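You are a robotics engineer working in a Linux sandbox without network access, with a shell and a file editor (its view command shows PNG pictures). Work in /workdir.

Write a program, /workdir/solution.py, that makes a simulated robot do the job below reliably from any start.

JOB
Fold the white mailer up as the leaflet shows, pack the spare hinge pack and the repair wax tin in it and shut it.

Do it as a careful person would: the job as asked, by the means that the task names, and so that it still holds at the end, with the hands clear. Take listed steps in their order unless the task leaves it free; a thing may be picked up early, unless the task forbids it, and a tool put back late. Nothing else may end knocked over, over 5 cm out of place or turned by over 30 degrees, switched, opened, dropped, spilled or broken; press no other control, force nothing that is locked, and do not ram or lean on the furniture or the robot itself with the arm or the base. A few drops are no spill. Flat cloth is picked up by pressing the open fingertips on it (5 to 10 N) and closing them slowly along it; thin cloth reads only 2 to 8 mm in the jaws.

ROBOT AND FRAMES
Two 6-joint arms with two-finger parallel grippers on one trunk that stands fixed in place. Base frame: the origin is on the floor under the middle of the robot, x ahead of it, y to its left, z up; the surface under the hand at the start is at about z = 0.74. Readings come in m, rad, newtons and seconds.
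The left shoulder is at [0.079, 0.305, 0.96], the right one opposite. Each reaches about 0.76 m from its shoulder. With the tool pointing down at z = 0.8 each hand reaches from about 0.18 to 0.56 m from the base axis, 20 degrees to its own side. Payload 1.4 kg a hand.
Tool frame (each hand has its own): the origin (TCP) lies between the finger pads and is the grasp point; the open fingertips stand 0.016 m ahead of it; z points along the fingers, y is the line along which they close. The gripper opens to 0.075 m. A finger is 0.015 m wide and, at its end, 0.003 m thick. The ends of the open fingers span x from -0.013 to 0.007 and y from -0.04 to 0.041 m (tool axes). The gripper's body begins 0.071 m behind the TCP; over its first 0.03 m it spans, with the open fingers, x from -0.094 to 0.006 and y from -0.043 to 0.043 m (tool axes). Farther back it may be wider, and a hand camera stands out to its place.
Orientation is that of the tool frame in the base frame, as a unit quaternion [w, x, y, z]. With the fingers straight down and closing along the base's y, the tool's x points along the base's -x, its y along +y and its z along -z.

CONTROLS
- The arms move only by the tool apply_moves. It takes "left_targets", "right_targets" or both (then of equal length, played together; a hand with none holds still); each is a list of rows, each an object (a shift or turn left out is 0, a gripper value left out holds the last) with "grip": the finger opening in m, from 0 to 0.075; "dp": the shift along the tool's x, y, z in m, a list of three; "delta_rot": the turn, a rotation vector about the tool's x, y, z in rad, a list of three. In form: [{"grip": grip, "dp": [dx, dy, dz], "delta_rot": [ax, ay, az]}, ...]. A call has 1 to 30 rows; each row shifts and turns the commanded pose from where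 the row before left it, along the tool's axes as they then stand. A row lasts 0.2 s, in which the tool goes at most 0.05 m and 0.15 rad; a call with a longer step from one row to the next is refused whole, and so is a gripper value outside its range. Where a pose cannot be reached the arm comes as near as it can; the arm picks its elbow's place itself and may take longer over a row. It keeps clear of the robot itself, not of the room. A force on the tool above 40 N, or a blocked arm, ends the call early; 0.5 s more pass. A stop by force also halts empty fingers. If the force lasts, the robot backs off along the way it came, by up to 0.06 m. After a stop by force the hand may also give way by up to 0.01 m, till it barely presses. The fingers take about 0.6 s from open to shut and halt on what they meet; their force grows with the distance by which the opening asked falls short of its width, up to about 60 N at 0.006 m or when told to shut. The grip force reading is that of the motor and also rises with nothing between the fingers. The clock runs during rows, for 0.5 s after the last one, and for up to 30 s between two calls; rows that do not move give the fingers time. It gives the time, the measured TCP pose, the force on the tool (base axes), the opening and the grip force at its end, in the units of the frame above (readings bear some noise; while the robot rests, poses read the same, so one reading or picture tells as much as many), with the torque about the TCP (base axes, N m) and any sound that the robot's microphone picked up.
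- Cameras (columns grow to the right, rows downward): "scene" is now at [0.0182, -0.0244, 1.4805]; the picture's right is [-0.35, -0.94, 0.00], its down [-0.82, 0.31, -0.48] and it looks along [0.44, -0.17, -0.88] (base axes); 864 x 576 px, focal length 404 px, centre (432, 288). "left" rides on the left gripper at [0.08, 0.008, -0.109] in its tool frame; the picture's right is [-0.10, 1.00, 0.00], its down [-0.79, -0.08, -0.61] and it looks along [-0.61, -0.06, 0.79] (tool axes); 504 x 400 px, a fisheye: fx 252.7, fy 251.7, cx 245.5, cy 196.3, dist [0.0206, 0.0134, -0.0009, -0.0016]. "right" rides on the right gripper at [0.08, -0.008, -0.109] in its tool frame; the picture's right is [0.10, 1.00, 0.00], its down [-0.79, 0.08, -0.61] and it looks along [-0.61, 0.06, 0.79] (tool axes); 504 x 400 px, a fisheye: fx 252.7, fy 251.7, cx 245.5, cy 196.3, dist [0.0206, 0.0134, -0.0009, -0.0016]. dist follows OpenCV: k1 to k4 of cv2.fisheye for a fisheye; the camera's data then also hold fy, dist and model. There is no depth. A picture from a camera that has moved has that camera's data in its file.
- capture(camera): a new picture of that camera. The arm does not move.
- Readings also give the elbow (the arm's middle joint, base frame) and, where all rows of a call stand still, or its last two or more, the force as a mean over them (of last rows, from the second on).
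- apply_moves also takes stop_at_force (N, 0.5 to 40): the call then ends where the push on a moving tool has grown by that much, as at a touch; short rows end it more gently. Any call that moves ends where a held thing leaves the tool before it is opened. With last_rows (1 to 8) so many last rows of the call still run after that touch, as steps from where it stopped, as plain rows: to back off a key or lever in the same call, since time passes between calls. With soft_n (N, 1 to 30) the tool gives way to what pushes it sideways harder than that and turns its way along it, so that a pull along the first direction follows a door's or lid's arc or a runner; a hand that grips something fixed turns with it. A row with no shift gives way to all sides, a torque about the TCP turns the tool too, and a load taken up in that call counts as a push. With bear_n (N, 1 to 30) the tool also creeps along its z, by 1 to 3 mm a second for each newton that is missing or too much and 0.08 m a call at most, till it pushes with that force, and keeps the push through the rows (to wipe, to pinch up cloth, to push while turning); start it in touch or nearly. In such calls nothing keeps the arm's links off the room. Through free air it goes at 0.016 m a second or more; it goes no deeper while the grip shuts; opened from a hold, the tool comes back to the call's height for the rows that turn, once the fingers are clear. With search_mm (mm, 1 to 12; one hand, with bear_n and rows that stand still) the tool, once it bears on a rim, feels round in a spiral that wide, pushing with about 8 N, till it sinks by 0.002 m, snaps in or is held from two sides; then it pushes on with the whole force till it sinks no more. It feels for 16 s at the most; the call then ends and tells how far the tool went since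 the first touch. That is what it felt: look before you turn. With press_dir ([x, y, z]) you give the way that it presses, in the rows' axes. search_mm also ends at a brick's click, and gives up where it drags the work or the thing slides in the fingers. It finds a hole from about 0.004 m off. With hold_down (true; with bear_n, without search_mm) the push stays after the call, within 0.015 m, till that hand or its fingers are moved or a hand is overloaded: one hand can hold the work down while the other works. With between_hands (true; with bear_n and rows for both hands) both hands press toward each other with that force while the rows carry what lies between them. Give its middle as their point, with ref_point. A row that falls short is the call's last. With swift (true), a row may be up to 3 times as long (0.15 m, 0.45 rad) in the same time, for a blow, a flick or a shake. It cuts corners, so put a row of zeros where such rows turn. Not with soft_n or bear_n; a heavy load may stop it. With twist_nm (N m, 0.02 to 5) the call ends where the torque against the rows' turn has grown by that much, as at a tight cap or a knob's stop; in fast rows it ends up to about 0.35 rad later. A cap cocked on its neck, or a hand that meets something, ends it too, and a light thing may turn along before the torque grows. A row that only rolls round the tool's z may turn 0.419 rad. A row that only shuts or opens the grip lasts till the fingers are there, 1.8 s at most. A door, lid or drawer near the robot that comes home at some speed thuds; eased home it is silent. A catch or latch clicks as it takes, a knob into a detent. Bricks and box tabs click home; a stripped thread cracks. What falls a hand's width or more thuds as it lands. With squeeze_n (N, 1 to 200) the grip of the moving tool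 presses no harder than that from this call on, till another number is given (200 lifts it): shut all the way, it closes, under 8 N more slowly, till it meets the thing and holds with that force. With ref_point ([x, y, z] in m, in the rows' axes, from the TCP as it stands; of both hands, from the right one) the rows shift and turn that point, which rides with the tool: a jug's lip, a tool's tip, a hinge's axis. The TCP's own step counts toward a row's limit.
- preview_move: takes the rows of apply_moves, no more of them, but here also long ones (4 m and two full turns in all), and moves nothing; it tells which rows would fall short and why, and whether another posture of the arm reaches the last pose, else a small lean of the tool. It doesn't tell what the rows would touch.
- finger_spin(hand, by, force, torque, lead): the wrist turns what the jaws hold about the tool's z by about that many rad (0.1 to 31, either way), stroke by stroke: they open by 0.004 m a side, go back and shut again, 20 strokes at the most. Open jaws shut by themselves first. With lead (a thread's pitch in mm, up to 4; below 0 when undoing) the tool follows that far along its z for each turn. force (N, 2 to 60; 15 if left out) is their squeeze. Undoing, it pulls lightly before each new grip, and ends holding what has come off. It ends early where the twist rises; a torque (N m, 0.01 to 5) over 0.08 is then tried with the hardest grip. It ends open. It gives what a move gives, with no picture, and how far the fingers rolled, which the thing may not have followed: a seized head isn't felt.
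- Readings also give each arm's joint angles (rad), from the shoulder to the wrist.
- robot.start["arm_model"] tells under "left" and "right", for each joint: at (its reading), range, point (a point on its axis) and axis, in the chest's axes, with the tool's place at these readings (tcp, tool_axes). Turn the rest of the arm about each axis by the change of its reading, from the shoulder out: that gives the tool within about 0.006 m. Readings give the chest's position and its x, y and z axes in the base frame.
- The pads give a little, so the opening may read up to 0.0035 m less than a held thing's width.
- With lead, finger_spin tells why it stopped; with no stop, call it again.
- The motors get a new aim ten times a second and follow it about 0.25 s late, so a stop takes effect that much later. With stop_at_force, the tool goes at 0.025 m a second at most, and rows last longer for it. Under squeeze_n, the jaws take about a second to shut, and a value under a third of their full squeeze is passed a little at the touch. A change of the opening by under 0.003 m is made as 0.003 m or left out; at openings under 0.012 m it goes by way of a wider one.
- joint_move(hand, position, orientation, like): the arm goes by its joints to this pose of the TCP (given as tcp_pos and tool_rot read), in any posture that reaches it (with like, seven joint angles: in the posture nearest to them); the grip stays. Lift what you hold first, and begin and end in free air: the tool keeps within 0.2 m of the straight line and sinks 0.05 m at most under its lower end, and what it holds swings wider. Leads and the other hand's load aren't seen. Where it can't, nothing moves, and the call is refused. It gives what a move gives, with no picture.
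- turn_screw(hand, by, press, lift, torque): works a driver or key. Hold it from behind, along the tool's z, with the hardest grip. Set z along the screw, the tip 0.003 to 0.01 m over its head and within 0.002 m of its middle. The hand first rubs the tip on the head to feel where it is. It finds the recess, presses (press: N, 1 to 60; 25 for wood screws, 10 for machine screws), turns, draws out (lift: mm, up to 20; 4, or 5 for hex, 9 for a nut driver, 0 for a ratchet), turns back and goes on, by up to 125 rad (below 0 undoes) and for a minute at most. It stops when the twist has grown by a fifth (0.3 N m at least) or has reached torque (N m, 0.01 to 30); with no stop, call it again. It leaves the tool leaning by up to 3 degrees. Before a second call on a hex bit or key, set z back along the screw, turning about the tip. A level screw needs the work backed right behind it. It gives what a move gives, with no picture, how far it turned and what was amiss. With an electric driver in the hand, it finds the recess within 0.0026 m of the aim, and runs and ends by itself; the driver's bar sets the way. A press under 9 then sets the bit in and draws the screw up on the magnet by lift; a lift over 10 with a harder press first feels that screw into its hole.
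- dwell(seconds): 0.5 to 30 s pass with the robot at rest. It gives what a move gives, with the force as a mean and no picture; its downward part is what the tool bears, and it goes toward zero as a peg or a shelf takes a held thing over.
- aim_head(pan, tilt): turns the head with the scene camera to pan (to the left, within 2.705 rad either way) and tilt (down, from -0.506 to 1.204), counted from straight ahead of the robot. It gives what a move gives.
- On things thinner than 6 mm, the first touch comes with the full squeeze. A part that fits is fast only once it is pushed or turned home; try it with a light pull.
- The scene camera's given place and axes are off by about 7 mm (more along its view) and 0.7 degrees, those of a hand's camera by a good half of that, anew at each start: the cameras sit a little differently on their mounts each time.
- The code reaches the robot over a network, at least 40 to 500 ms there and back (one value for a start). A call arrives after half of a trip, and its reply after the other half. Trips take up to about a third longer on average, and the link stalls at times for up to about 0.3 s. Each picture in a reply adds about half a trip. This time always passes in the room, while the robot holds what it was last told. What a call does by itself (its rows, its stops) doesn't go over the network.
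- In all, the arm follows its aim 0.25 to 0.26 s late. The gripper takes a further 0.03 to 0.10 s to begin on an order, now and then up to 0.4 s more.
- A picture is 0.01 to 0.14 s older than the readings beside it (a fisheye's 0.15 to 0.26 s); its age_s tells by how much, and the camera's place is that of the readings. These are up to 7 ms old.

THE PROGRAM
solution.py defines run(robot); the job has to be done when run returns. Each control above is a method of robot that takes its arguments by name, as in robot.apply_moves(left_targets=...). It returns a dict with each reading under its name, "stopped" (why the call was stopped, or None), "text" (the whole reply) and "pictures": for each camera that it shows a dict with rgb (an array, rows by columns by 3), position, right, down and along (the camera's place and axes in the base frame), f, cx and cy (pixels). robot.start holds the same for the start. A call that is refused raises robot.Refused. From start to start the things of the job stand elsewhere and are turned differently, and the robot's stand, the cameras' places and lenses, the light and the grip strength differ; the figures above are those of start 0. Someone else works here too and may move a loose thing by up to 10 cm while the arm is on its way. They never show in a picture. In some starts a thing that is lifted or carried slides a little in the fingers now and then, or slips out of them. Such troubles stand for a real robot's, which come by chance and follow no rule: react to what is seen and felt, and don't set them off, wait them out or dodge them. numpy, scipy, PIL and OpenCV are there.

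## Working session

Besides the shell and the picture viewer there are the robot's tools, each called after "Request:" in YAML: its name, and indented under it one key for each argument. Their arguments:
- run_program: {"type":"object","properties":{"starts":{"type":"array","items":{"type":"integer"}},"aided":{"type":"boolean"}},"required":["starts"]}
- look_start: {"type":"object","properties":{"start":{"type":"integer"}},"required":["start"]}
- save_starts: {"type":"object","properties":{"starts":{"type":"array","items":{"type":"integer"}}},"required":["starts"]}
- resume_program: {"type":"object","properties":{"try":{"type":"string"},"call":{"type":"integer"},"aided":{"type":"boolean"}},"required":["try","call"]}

Start 0 reads:
time_s: 0.0
left_tcp_pos: [0.3046, 0.3756, 0.9481]
left_tool_rot: [-0.017, -0.005, 1.0, -0.003]
left_wrist_force: [-0.8, 0.3, 0.3]
left_ft_torque: [-0.03, 0.03, 0.01]
left_width: 0.075
left_gripper_force: 0.1
left_joint angles: [-0.257, 0.138, 0.0, 1.812, 1.225, 1.574, -0.246]
left_elbow: [0.1151, 0.3141, 1.2212]
right_tcp_pos: [0.3243, -0.267, 0.9503]
right_tool_rot: [0.008, -0.004, 1.0, 0.003]
right_wrist_force: [-0.1, -0.1, -0.4]
right_ft_torque: [0.04, 0.01, 0.0]
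right_width: 0.075
right_gripper_force: 0.2
right_joint angles: [0.106, 0.136, 0.0, 1.796, 1.194, 1.567, 0.099]
right_elbow: [0.115, -0.2938, 1.2219]
chest position: [0.0001, 0.0, 0.9602]
chest axes: [[1.0, 0.0, 0.0], [0.0, 1.0, 0.0], [0.0, 0.0, 1.0]]
head pan, tilt: [-0.361, 1.075]
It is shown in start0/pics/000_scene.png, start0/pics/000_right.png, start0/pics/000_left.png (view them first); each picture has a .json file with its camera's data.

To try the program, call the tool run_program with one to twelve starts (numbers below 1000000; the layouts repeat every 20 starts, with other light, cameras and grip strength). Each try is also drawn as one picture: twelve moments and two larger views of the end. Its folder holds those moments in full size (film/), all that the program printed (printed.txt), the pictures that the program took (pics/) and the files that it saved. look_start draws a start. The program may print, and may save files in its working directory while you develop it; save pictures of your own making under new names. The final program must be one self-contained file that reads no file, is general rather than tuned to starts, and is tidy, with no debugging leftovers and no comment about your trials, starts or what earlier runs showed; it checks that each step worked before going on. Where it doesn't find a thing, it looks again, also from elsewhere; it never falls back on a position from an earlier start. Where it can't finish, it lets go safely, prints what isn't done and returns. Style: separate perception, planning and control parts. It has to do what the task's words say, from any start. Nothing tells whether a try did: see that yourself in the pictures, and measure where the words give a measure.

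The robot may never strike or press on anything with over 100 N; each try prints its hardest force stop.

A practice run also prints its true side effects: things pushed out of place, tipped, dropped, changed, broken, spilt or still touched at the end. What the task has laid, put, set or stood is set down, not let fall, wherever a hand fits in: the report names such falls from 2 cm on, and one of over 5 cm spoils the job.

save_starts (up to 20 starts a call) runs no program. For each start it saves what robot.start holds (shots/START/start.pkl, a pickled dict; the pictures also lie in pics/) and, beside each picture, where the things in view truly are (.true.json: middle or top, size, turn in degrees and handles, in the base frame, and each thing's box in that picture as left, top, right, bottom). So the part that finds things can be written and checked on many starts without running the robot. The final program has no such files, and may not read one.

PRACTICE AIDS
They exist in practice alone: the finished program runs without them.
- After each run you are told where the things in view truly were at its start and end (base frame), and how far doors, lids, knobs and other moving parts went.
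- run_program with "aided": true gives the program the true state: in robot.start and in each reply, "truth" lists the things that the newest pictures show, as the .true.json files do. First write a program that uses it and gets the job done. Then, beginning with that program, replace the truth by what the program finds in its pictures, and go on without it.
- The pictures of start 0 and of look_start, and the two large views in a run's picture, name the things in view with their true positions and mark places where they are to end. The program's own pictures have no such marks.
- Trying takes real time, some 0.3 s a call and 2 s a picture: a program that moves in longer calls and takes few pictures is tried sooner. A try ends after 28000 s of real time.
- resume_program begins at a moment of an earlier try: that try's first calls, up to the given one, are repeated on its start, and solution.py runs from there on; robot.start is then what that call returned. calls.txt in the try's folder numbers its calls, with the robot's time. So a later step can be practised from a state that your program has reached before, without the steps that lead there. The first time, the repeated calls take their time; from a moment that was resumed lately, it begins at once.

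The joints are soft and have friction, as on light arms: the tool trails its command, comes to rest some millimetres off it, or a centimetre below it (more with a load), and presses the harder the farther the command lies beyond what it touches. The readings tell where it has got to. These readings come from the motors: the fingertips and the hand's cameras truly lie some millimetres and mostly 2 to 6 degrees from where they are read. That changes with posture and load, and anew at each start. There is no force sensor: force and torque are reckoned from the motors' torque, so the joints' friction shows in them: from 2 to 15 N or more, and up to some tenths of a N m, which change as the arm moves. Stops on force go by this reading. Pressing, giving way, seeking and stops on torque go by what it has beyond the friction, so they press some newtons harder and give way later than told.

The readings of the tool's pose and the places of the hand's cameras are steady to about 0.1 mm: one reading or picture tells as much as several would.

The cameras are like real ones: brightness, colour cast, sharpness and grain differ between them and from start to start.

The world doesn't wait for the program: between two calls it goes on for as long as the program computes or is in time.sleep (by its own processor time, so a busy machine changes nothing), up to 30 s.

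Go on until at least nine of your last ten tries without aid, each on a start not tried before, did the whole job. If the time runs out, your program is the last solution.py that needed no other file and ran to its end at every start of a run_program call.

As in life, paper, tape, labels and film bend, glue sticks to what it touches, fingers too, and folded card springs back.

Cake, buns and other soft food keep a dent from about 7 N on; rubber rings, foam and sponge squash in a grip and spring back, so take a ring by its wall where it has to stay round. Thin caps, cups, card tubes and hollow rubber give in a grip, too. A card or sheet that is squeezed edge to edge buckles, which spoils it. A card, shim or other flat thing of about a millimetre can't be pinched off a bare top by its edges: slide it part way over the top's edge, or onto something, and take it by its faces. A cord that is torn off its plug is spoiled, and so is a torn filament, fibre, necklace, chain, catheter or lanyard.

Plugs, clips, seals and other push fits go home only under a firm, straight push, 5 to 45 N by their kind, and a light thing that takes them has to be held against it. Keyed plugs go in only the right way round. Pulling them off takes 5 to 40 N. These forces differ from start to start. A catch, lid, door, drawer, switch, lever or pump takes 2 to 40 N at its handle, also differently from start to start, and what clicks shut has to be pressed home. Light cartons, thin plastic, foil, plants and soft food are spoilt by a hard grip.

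```bash
cd /workdir; ls -laR . | head -50; cat start0/pics/*.json; nproc; free -g; python3 -c "import sys; print(sys.version)"; pip list 2>/dev/null
```

```text
.:
total 16
drwxr-xr-x  4 agent agent 4096 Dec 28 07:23 .
drwxr-xr-x 22 root  root  4096 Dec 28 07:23 ..
drwxr-xr-x  2 agent agent 4096 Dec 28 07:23 pics
drwxr-xr-x  3 agent agent 4096 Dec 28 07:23 start0

./pics:
total 8
drwxr-xr-x 2 agent agent 4096 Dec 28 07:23 .
drwxr-xr-x 4 agent agent 4096 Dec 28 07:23 ..

./start0:
total 12
drwxr-xr-x 3 agent agent 4096 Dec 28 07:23 .
drwxr-xr-x 4 agent agent 4096 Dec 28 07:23 ..
drwxr-xr-x 2 agent agent 4096 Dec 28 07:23 pics

./start0/pics:
total 1408
drwxr-xr-x 2 agent agent   4096 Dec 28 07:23 .
drwxr-xr-x 3 agent agent   4096 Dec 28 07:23 ..
-rw-r--r-- 1 agent agent    277 Jan  1  1970 000_left.json
-rw-r--r-- 1 agent agent 317462 Jan  1  1970 000_left.png
-rw-r--r-- 1 agent agent    272 Jan  1  1970 000_right.json
-rw-r--r-- 1 agent agent 315315 Jan  1  1970 000_right.png
-rw-r--r-- 1 agent agent    200 Jan  1  1970 000_scene.json
-rw-r--r-- 1 agent agent 785118 Jan  1  1970 000_scene.png
{"position": [0.2276, 0.3833, 1.0594], "right": [0.0858, 0.9962, -0.0085], "down": [0.8074, -0.0645, 0.5865], "along": [0.5838, -0.0571, -0.8099], "f": 252.7, "cx": 245.5, "cy": 196.3, "fy": 251.7, "dist": [0.0206, 0.0134, -0.0009, -0.0016], "model": "fisheye", "age_s": 0.246}{"position": [0.2419, -0.2761, 1.0584], "right": [-0.1049, 0.9945, 0.003], "down": [0.7768, 0.08, 0.6247], "along": [0.621, 0.0679, -0.7809], "f": 252.7, "cx": 245.5, "cy": 196.3, "fy": 251.7, "dist": [0.0206, 0.0134, -0.0009, -0.0016], "model": "fisheye", "age_s": 0.205}{"position": [0.0182, -0.0244, 1.4805], "right": [-0.3539, -0.9353, 0.0], "down": [-0.8228, 0.3114, -0.4754], "along": [0.4446, -0.1682, -0.8798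], "f": 404.3, "cx": 432.0, "cy": 288.0, "age_s": 0.042}2
               total        used        free      shared  buff/cache   available
Mem:               3           0           3           0           0           3
Swap:              0           0           0
3.13.15 (main, Aug  5 2026, 12:25:43) [GCC 15.3.0]
```

View /workdir/start0/pics/000_scene.png

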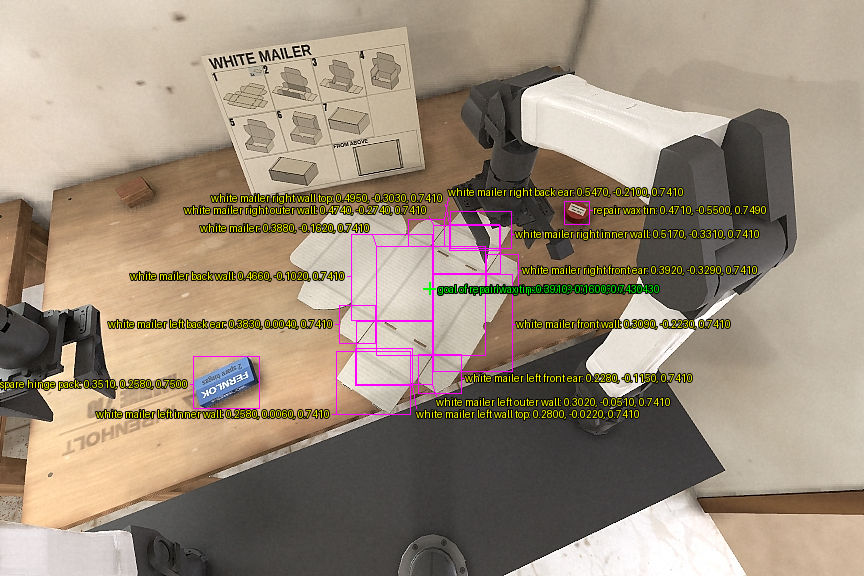

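View /workdir/start0/pics/000_right.png

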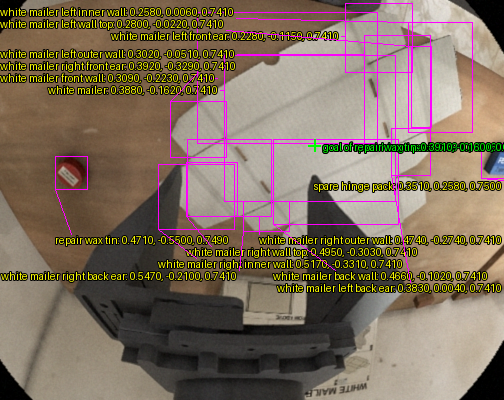

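View /workdir/start0/pics/000_left.png

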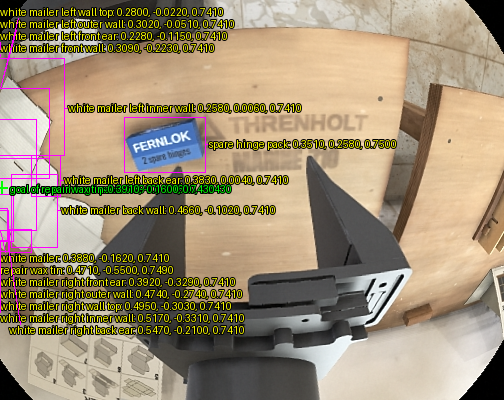

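Request:
save_starts:
  starts: [0,1,2,3,4,5,6,7,8,9,10,11,12,13,14,15,16,17,18,19]

```text
shots/0: start.pkl, pics/000_scene.true.json, pics/000_right.true.json, pics/000_left.true.json
shots/1: start.pkl, pics/000_scene.true.json, pics/000_right.true.json, pics/000_left.true.json
shots/2: start.pkl, pics/000_scene.true.json, pics/000_right.true.json, pics/000_left.true.json
shots/3: start.pkl, pics/000_scene.true.json, pics/000_right.true.json, pics/000_left.true.json
shots/4: start.pkl, pics/000_scene.true.json, pics/000_right.true.json, pics/000_left.true.json
shots/5: start.pkl, pics/000_scene.true.json, pics/000_right.true.json, pics/000_left.true.json
shots/6: start.pkl, pics/000_scene.true.json, pics/000_right.true.json, pics/000_left.true.json
shots/7: start.pkl, pics/000_scene.true.json, pics/000_right.true.json, pics/000_left.true.json
shots/8: start.pkl, pics/000_scene.true.json, pics/000_right.true.json, pics/000_left.true.json
shots/9: start.pkl, pics/000_scene.true.json, pics/000_right.true.json, pics/000_left.true.json
shots/10: start.pkl, pics/000_scene.true.json, pics/000_right.true.json, pics/000_left.true.json
shots/11: start.pkl, pics/000_scene.true.json, pics/000_right.true.json, pics/000_left.true.json
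shots/12: start.pkl, pics/000_scene.true.json, pics/000_right.true.json, pics/000_left.true.json
shots/13: start.pkl, pics/000_scene.true.json, pics/000_right.true.json, pics/000_left.true.json
shots/14: start.pkl, pics/000_scene.true.json, pics/000_right.true.json, pics/000_left.true.json
shots/15: start.pkl, pics/000_scene.true.json, pics/000_right.true.json, pics/000_left.true.json
shots/16: start.pkl, pics/000_scene.true.json, pics/000_right.true.json, pics/000_left.true.json
shots/17: start.pkl, pics/000_scene.true.json, pics/000_right.true.json, pics/000_left.true.json
shots/18: start.pkl, pics/000_scene.true.json, pics/000_right.true.json, pics/000_left.true.json
shots/19: start.pkl, pics/000_scene.true.json, pics/000_right.true.json, pics/000_left.true.json
```

```bash
cd /workdir; python3 -c "
import numpy, scipy, PIL, cv2
print(numpy.__version__, scipy.__version__, PIL.__version__, cv2.__version__)
import pkgutil
print([m.name for m in pkgutil.iter_modules() if 'site-packages' in str(m.module_finder)])
"; which gcc g++ cc
```

```text
2.3.5 1.16.1 12.3.0 4.12.0
['OpenGL', 'PIL', 'absl', 'etils', 'fsspec', 'glfw', 'importlib_resources', 'mujoco', 'numpy', 'scipy', 'typing_extensions', 'zipp']which: no gcc in (/usr/local/sbin:/usr/local/bin:/usr/sbin:/usr/bin:/sbin:/bin)
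which: no g++ in (/usr/local/sbin:/usr/local/bin:/usr/sbin:/usr/bin:/sbin:/bin)
which: no cc in (/usr/local/sbin:/usr/local/bin:/usr/sbin:/usr/bin:/sbin:/bin)
```

```bash
cd /workdir; ls shots/0 shots/0/pics; cat shots/0/pics/000_scene.true.json; python3 -c "
import pickle
d=pickle.load(open('shots/0/start.pkl','rb'))
for k,v in d.items():
    if k=='pictures':
        for c,p in v.items():
            print(c,{a:(b if a!='rgb' else b.shape) for a,b in p.items()})
    else: print(k,v)
"
```

```text
shots/0:
pics
start.pkl

shots/0/pics:
000_left.json
000_left.png
000_left.true.json
000_right.json
000_right.png
000_right.true.json
000_scene.json
000_scene.png
000_scene.true.json
{"time_s": 0.0, "things": [{"name": "white mailer", "centre": [0.388, -0.162, 0.741], "size": [0.216, 0.133, 0.003], "yaw": -52.0, "tilt": 0, "foot_top_z": [0.74, 0.743], "box": [376, 246, 485, 355]}, {"name": "spare hinge pack", "centre": [0.351, 0.258, 0.75], "size": [0.1, 0.052, 0.021], "yaw": 98.0, "tilt": 0, "foot_top_z": [0.74, 0.761], "box": [193, 356, 259, 408]}, {"name": "white mailer inside", "top": [0.391, -0.16, 0.743], "size": [0.172, 0.106], "yaw": -52.0}, {"name": "repair wax tin", "centre": [0.471, -0.55, 0.749], "size": [0.052, 0.052, 0.019], "yaw": -140.0, "tilt": 0, "foot_top_z": [0.74, 0.759], "box": [564, 201, 589, 224]}, {"name": "white mailer front wall", "centre": [0.309, -0.223, 0.741], "moves": "turns", "axis": [-0.61, 0.79, 0.0], "pivot": [0.335, -0.203, 0.741], "now": 0.0, "shut_open": [90.0, 0.0], "box": [433, 274, 512, 371]}, {"name": "white mailer right front ear", "centre": [0.392, -0.329, 0.741], "handles": [[0.41, -0.346, 0.741]], "moves": "turns", "axis": [-0.79, -0.61, 0.0], "pivot": [0.373, -0.306, 0.741], "now": -0.0, "shut_open": [90.0, 0.0], "box": [486, 254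, 518, 287]}, {"name": "white mailer right outer wall", "centre": [0.474, -0.274, 0.741], "moves": "turns", "axis": [-0.79, -0.61, 0.0], "pivot": [0.454, -0.248, 0.741], "now": 0.0, "shut_open": [90.0, 0.0], "box": [433, 225, 500, 273]}, {"name": "white mailer right wall top", "centre": [0.495, -0.303, 0.741], "moves": "turns", "axis": [-0.79, -0.61, 0.0], "pivot": [0.493, -0.3, 0.741], "now": 0.0, "shut_open": [90.0, 0.0], "box": [449, 224, 499, 250]}, {"name": "white mailer left front ear", "centre": [0.228, -0.115, 0.741], "handles": [[0.216, -0.093, 0.741]], "moves": "turns", "axis": [0.79, 0.61, 0.0], "pivot": [0.245, -0.14, 0.741], "now": -0.0, "shut_open": [90.0, 0.0], "box": [418, 354, 461, 393]}, {"name": "white mailer right inner wall", "centre": [0.517, -0.331, 0.741], "handles": [[0.532, -0.35, 0.741]], "moves": "turns", "axis": [-0.79, -0.61, 0.0], "pivot": [0.497, -0.305, 0.741], "now": 0.0, "shut_open": [90.0, 0.0], "box": [450, 211, 511, 248]}, {"name": "white mailer left outer wall", "centre": [0.302, -0.051, 0.741], "moves": "turns", "axis": [0.79, 0.61, 0.0], "pivot": [0.322, -0.076, 0.741], "now": 0.0, "shut_open": [90.0, 0.0], "box": [356, 321, 432, 384]}, {"name": "white mailer back wall", "centre": [0.466, -0.102, 0.741], "moves": "turns", "axis": [0.61, -0.79, 0.0], "pivot": [0.44, -0.122, 0.741], "now": -0.0, "shut_open": [90.0, 0.0], "box": [351, 234, 432, 320]}, {"name": "white mailer right back ear", "centre": [0.547, -0.21, 0.741], "handles": [[0.559, -0.232, 0.741]], "moves": "turns", "axis": [-0.79, -0.61, 0.0], "pivot": [0.531, -0.185, 0.741], "now": 0.0, "shut_open": [90.0, 0.0], "box": [408, 219, 444, 246]}, {"name": "white mailer left wall top", "centre": [0.28, -0.022, 0.741], "moves": "turns", "axis": [0.79, 0.61, 0.0], "pivot": [0.282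, -0.025, 0.741], "now": 0.0, "shut_open": [90.0, 0.0], "box": [355, 348, 412, 385]}, {"name": "white mailer left back ear", "centre": [0.383, 0.004, 0.741], "handles": [[0.365, 0.021, 0.741]], "moves": "turns", "axis": [0.79, 0.61, 0.0], "pivot": [0.403, -0.018, 0.741], "now": 0.0, "shut_open": [90.0, 0.0], "box": [339, 305, 375, 343]}, {"name": "white mailer left inner wall", "centre": [0.258, 0.006, 0.741], "handles": [[0.244, 0.025, 0.741]], "moves": "turns", "axis": [0.79, 0.61, 0.0], "pivot": [0.278, -0.02, 0.741], "now": 0.0, "shut_open": [90.0, 0.0], "box": [336, 351, 410, 414]}]}stopped None
text time_s: 0.0
left_tcp_pos: [0.3046, 0.3756, 0.9481]
left_tool_rot: [-0.017, -0.005, 1.0, -0.003]
left_wrist_force: [-0.8, 0.3, 0.3]
left_ft_torque: [-0.03, 0.03, 0.01]
left_width: 0.075
left_gripper_force: 0.1
left_joint angles: [-0.257, 0.138, 0.0, 1.812, 1.225, 1.574, -0.246]
left_elbow: [0.1151, 0.3141, 1.2212]
right_tcp_pos: [0.3243, -0.267, 0.9503]
right_tool_rot: [0.008, -0.004, 1.0, 0.003]
right_wrist_force: [-0.1, -0.1, -0.4]
right_ft_torque: [0.04, 0.01, 0.0]
right_width: 0.075
right_gripper_force: 0.2
right_joint angles: [0.106, 0.136, 0.0, 1.796, 1.194, 1.567, 0.099]
right_elbow: [0.115, -0.2938, 1.2219]
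chest position: [0.0001, 0.0, 0.9602]
chest axes: [[1.0, 0.0, 0.0], [0.0, 1.0, 0.0], [0.0, 0.0, 1.0]]
head pan, tilt: [-0.361, 1.075]
time_s 0.0
left_tcp_pos [0.3046, 0.3756, 0.9481]
left_tool_rot [-0.017, -0.005, 1.0, -0.003]
left_wrist_force [-0.8, 0.3, 0.3]
left_ft_torque [-0.03, 0.03, 0.01]
left_width 0.075
left_gripper_force 0.1
left_joint angles [-0.257, 0.138, 0.0, 1.812, 1.225, 1.574, -0.246]
left_elbow [0.1151, 0.3141, 1.2212]
right_tcp_pos [0.3243, -0.267, 0.9503]
right_tool_rot [0.008, -0.004, 1.0, 0.003]
right_wrist_force [-0.1, -0.1, -0.4]
right_ft_torque [0.04, 0.01, 0.0]
right_width 0.075
right_gripper_force 0.2
right_joint angles [0.106, 0.136, 0.0, 1.796, 1.194, 1.567, 0.099]
right_elbow [0.115, -0.2938, 1.2219]
chest position [0.0001, 0.0, 0.9602]
chest axes [[1.0, 0.0, 0.0], [0.0, 1.0, 0.0], [0.0, 0.0, 1.0]]
head pan, tilt [-0.361, 1.075]
scene {'position': array([ 0.0182, -0.0244,  1.4805]), 'right': array([-0.3539, -0.9353,  0.    ]), 'down': array([-0.8228,  0.3114, -0.4754]), 'along': array([ 0.4446, -0.1682, -0.8798]), 'f': 404.3, 'cx': 432.0, 'cy': 288.0, 'age_s': 0.042, 'rgb': (576, 864, 3)}
right {'position': array([ 0.2419, -0.2761,  1.0584]), 'right': array([-0.1049,  0.9945,  0.003 ]), 'down': array([0.7768, 0.08  , 0.6247]), 'along': array([ 0.621 ,  0.0679, -0.7809]), 'f': 252.7, 'cx': 245.5, 'cy': 196.3, 'fy': 251.7, 'dist': array([ 0.0206,  0.0134, -0.0009, -0.0016]), 'model': 'fisheye', 'age_s': 0.205, 'rgb': (400, 504, 3)}
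left {'position': array([0.2276, 0.3833, 1.0594]), 'right': array([ 0.0858,  0.9962, -0.0085]), 'down': array([ 0.8074, -0.0645,  0.5865]), 'along': array([ 0.5838, -0.0571, -0.8099]), 'f': 252.7, 'cx': 245.5, 'cy': 196.3, 'fy': 251.7, 'dist': array([ 0.0206,  0.0134, -0.0009, -0.0016]), 'model': 'fisheye', 'age_s': 0.246, 'rgb': (400, 504, 3)}
arm_model {'left': {'at': [-0.25674, 0.1384, 0.0, 1.8113, 1.22487, 1.57376, -0.24557], 'range': [[-2.58309, 3.01942], [-1.53589, 2.05949], [0.0, 0.0], [0.03491, 3.05433], [-1.53589, 1.53589], [0.03491, 3.10669], [-2.05949, 2.05949]], 'point': [[0.06, 0.3, -0.0409], [0.0794, 0.3051, 0.0], [0.0794, 0.3051, 0.0], [0.1146, 0.3143, 0.2615], [0.3562, 0.3777, 0.2266], [0.392, 0.3872, 0.1514], [0.3527, 0.3769, 0.1174]], 'axis': [[0.0, 0.0, -1.0], [-0.2539, 0.9672, 0.0], [0.0, 0.0, 0.0], [-0.2539, 0.9672, 0.0], [-0.2539, 0.9672, 0.0], [0.9667, 0.2538, -0.0329], [0.0325, 0.0055, 0.9995]], 'slides': [False, False, False, False, False, False, False], 'tcp': [0.3045, 0.3757, -0.0121], 'tool_axes': [[-0.9994, -0.011, 0.0326], [-0.0112, 0.9999, -0.0052], [-0.0325, -0.0055, -0.9995]]}, 'right': {'at': [0.10629, 0.13596, 0.0, 1.79559, 1.19398, 1.56765, 0.09913], 'range': [[-2.58309, 3.01942], [-1.53589, 2.05949], [0.0, 0.0], [0.03491, 3.05433], [-1.53589, 1.53589], [0.03491, 3.10669], [-2.05949, 2.05949]], 'point': [[0.06, -0.3, -0.0409], [0.0799, -0.2979, 0.0], [0.0799, -0.2979, 0.0], [0.1155, -0.2941, 0.2616], [0.3645, -0.2675, 0.2312], [0.4049, -0.2632, 0.1578], [0.3662, -0.2672, 0.1219]], 'axis': [[0.0, 0.0, 1.0], [-0.1062, 0.9943, 0.0], [0.0, 0.0, 0.0], [-0.1062, 0.9943, 0.0], [-0.1062, 0.9943, 0.0], [-0.9942, -0.1062, -0.016], [0.0156, 0.0049, -0.9999]], 'slides': [False, False, False, False, False, False, False], 'tcp': [0.3242, -0.2669, -0.0098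], 'tool_axes': [[-0.9999, -0.0073, -0.0156], [-0.0074, 1.0, 0.0048], [0.0156, 0.0049, -0.9999]]}}
```

View /workdir/shots/0/pics/000_scene.png

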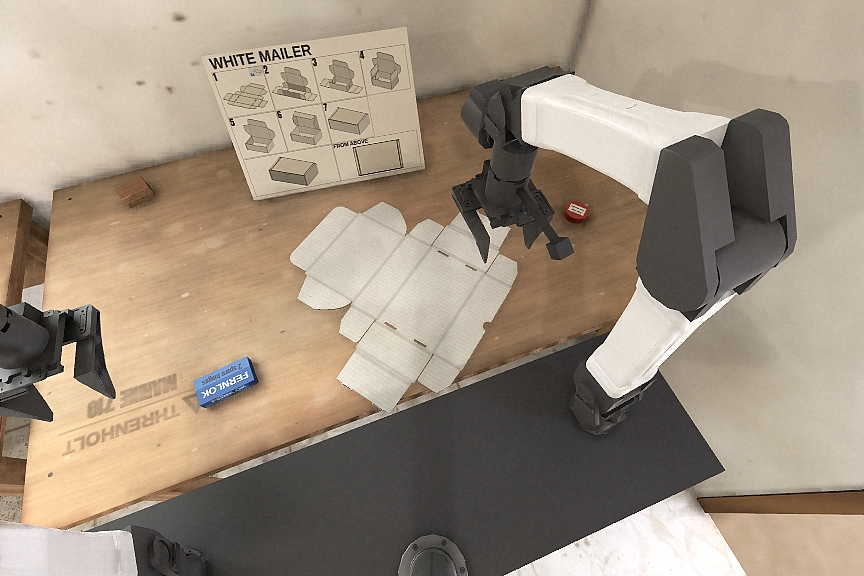

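```bash
cd /workdir; mkdir -p tmp; python3 -c "
import cv2, numpy as np, json
ims=[cv2.imread(f'shots/{i}/pics/000_scene.png') for i in range(20)]
for k in range(0,20,4):
    m=np.vstack([np.hstack(ims[k:k+2]),np.hstack(ims[k+2:k+4])])
    cv2.imwrite(f'tmp/m{k}.png',m)
cv2.imwrite('tmp/leaf.png',cv2.resize(ims[0][20:205,195:435],None,fx=5,fy=5,interpolation=cv2.INTER_CUBIC))
for i in range(20):
    t=json.load(open(f'shots/{i}/pics/000_scene.true.json'))['things']
    print(i,[(x['name'],x.get('centre'),x.get('size'),x.get('yaw')) for x in t if 'moves' not in x and 'inside' not in x['name']])
"
```

```text
0 [('white mailer', [0.388, -0.162, 0.741], [0.216, 0.133, 0.003], -52.0), ('spare hinge pack', [0.351, 0.258, 0.75], [0.1, 0.052, 0.021], 98.0), ('repair wax tin', [0.471, -0.55, 0.749], [0.052, 0.052, 0.019], -140.0)]
1 [('white mailer', [0.379, -0.145, 0.741], [0.216, 0.133, 0.003], -97.0), ('spare hinge pack', [0.357, 0.299, 0.75], [0.1, 0.052, 0.021], -124.0), ('repair wax tin', [0.56, -0.416, 0.749], [0.052, 0.052, 0.019], 115.0)]
2 [('white mailer', [0.453, -0.042, 0.741], [0.216, 0.133, 0.003], 77.0), ('spare hinge pack', [0.342, 0.272, 0.75], [0.1, 0.052, 0.021], 5.0), ('repair wax tin', [0.415, -0.485, 0.749], [0.052, 0.052, 0.019], 168.0)]
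3 [('white mailer', [0.368, 0.092, 0.741], [0.216, 0.133, 0.003], -108.0), ('spare hinge pack', [0.538, 0.346, 0.75], [0.1, 0.052, 0.021], 157.0), ('repair wax tin', [0.377, -0.23, 0.749], [0.052, 0.052, 0.019], 2.0)]
4 [('white mailer', [0.494, -0.126, 0.741], [0.216, 0.133, 0.003], 156.0), ('spare hinge pack', [0.384, 0.162, 0.75], [0.1, 0.052, 0.021], -70.0), ('repair wax tin', [0.49, -0.499, 0.749], [0.052, 0.052, 0.019], 114.0)]
5 [('white mailer', [0.454, -0.075, 0.741], [0.216, 0.133, 0.003], -114.0), ('spare hinge pack', [0.586, 0.37, 0.75], [0.1, 0.052, 0.021], 87.0), ('repair wax tin', [0.489, -0.4, 0.749], [0.052, 0.052, 0.019], 53.0)]
6 [('white mailer', [0.454, -0.044, 0.741], [0.216, 0.133, 0.003], -119.0), ('spare hinge pack', [0.665, 0.25, 0.75], [0.1, 0.052, 0.021], 115.0), ('repair wax tin', [0.554, -0.379, 0.749], [0.052, 0.052, 0.019], 55.0)]
7 [('white mailer', [0.348, -0.082, 0.741], [0.216, 0.133, 0.003], -80.0), ('spare hinge pack', [0.376, 0.283, 0.75], [0.1, 0.052, 0.021], 69.0), ('repair wax tin', [0.483, -0.503, 0.749], [0.052, 0.052, 0.019], -126.0)]
8 [('white mailer', [0.391, -0.033, 0.741], [0.216, 0.133, 0.003], 129.0), ('spare hinge pack', [0.477, 0.303, 0.75], [0.1, 0.052, 0.021], -29.0), ('repair wax tin', [0.433, -0.363, 0.749], [0.052, 0.052, 0.019], -72.0)]
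9 [('white mailer', [0.374, 0.016, 0.741], [0.216, 0.133, 0.003], -153.0), ('spare hinge pack', [0.341, 0.231, 0.75], [0.1, 0.052, 0.021], 154.0), ('repair wax tin', [0.37, -0.34, 0.749], [0.052, 0.052, 0.019], 65.0)]
10 [('white mailer', [0.377, -0.113, 0.741], [0.216, 0.133, 0.003], -81.0), ('spare hinge pack', [0.267, 0.236, 0.75], [0.1, 0.052, 0.021], -94.0), ('repair wax tin', [0.395, -0.543, 0.749], [0.052, 0.052, 0.019], -162.0)]
11 [('white mailer', [0.395, 0.06, 0.741], [0.216, 0.133, 0.003], -97.0), ('spare hinge pack', [0.352, 0.373, 0.75], [0.1, 0.052, 0.021], -128.0), ('repair wax tin', [0.491, -0.223, 0.749], [0.052, 0.052, 0.019], -63.0)]
12 [('white mailer', [0.355, 0.054, 0.741], [0.216, 0.133, 0.003], -63.0), ('spare hinge pack', [0.229, 0.362, 0.75], [0.1, 0.052, 0.021], 115.0), ('repair wax tin', [0.442, -0.303, 0.749], [0.052, 0.052, 0.019], 129.0)]
13 [('white mailer', [0.469, -0.043, 0.741], [0.216, 0.133, 0.003], 52.0), ('spare hinge pack', [0.49, 0.465, 0.75], [0.1, 0.052, 0.021], 46.0), ('repair wax tin', [0.55, -0.351, 0.749], [0.052, 0.052, 0.019], -79.0)]
14 [('white mailer', [0.422, -0.21, 0.741], [0.216, 0.133, 0.003], 33.0), ('spare hinge pack', [0.293, 0.168, 0.75], [0.1, 0.052, 0.021], 178.0), ('repair wax tin', [0.321, -0.449, 0.749], [0.052, 0.052, 0.019], 129.0)]
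15 [('white mailer', [0.412, -0.143, 0.741], [0.216, 0.133, 0.003], -120.0), ('spare hinge pack', [0.57, 0.234, 0.75], [0.1, 0.052, 0.021], -9.0), ('repair wax tin', [0.539, -0.463, 0.749], [0.052, 0.052, 0.019], 162.0)]
16 [('white mailer', [0.445, -0.268, 0.741], [0.216, 0.133, 0.003], 9.0), ('spare hinge pack', [0.372, 0.167, 0.75], [0.1, 0.052, 0.021], 140.0), ('repair wax tin', [0.437, -0.516, 0.749], [0.052, 0.052, 0.019], 80.0)]
17 [('white mailer', [0.276, -0.03, 0.741], [0.216, 0.133, 0.003], -110.0), ('spare hinge pack', [0.236, 0.277, 0.75], [0.1, 0.052, 0.021], -169.0), ('repair wax tin', [0.329, -0.445, 0.749], [0.052, 0.052, 0.019], -57.0)]
18 [('white mailer', [0.373, -0.054, 0.741], [0.216, 0.133, 0.003], -112.0), ('spare hinge pack', [0.419, 0.353, 0.75], [0.1, 0.052, 0.021], -174.0), ('repair wax tin', [0.286, -0.386, 0.749], [0.052, 0.052, 0.019], 161.0)]
19 [('white mailer', [0.5, 0.026, 0.741], [0.216, 0.133, 0.003], -152.0), ('spare hinge pack', [0.38, 0.516, 0.75], [0.1, 0.052, 0.021], -134.0), ('repair wax tin', [0.349, -0.179, 0.749], [0.052, 0.052, 0.019], -159.0)]
```

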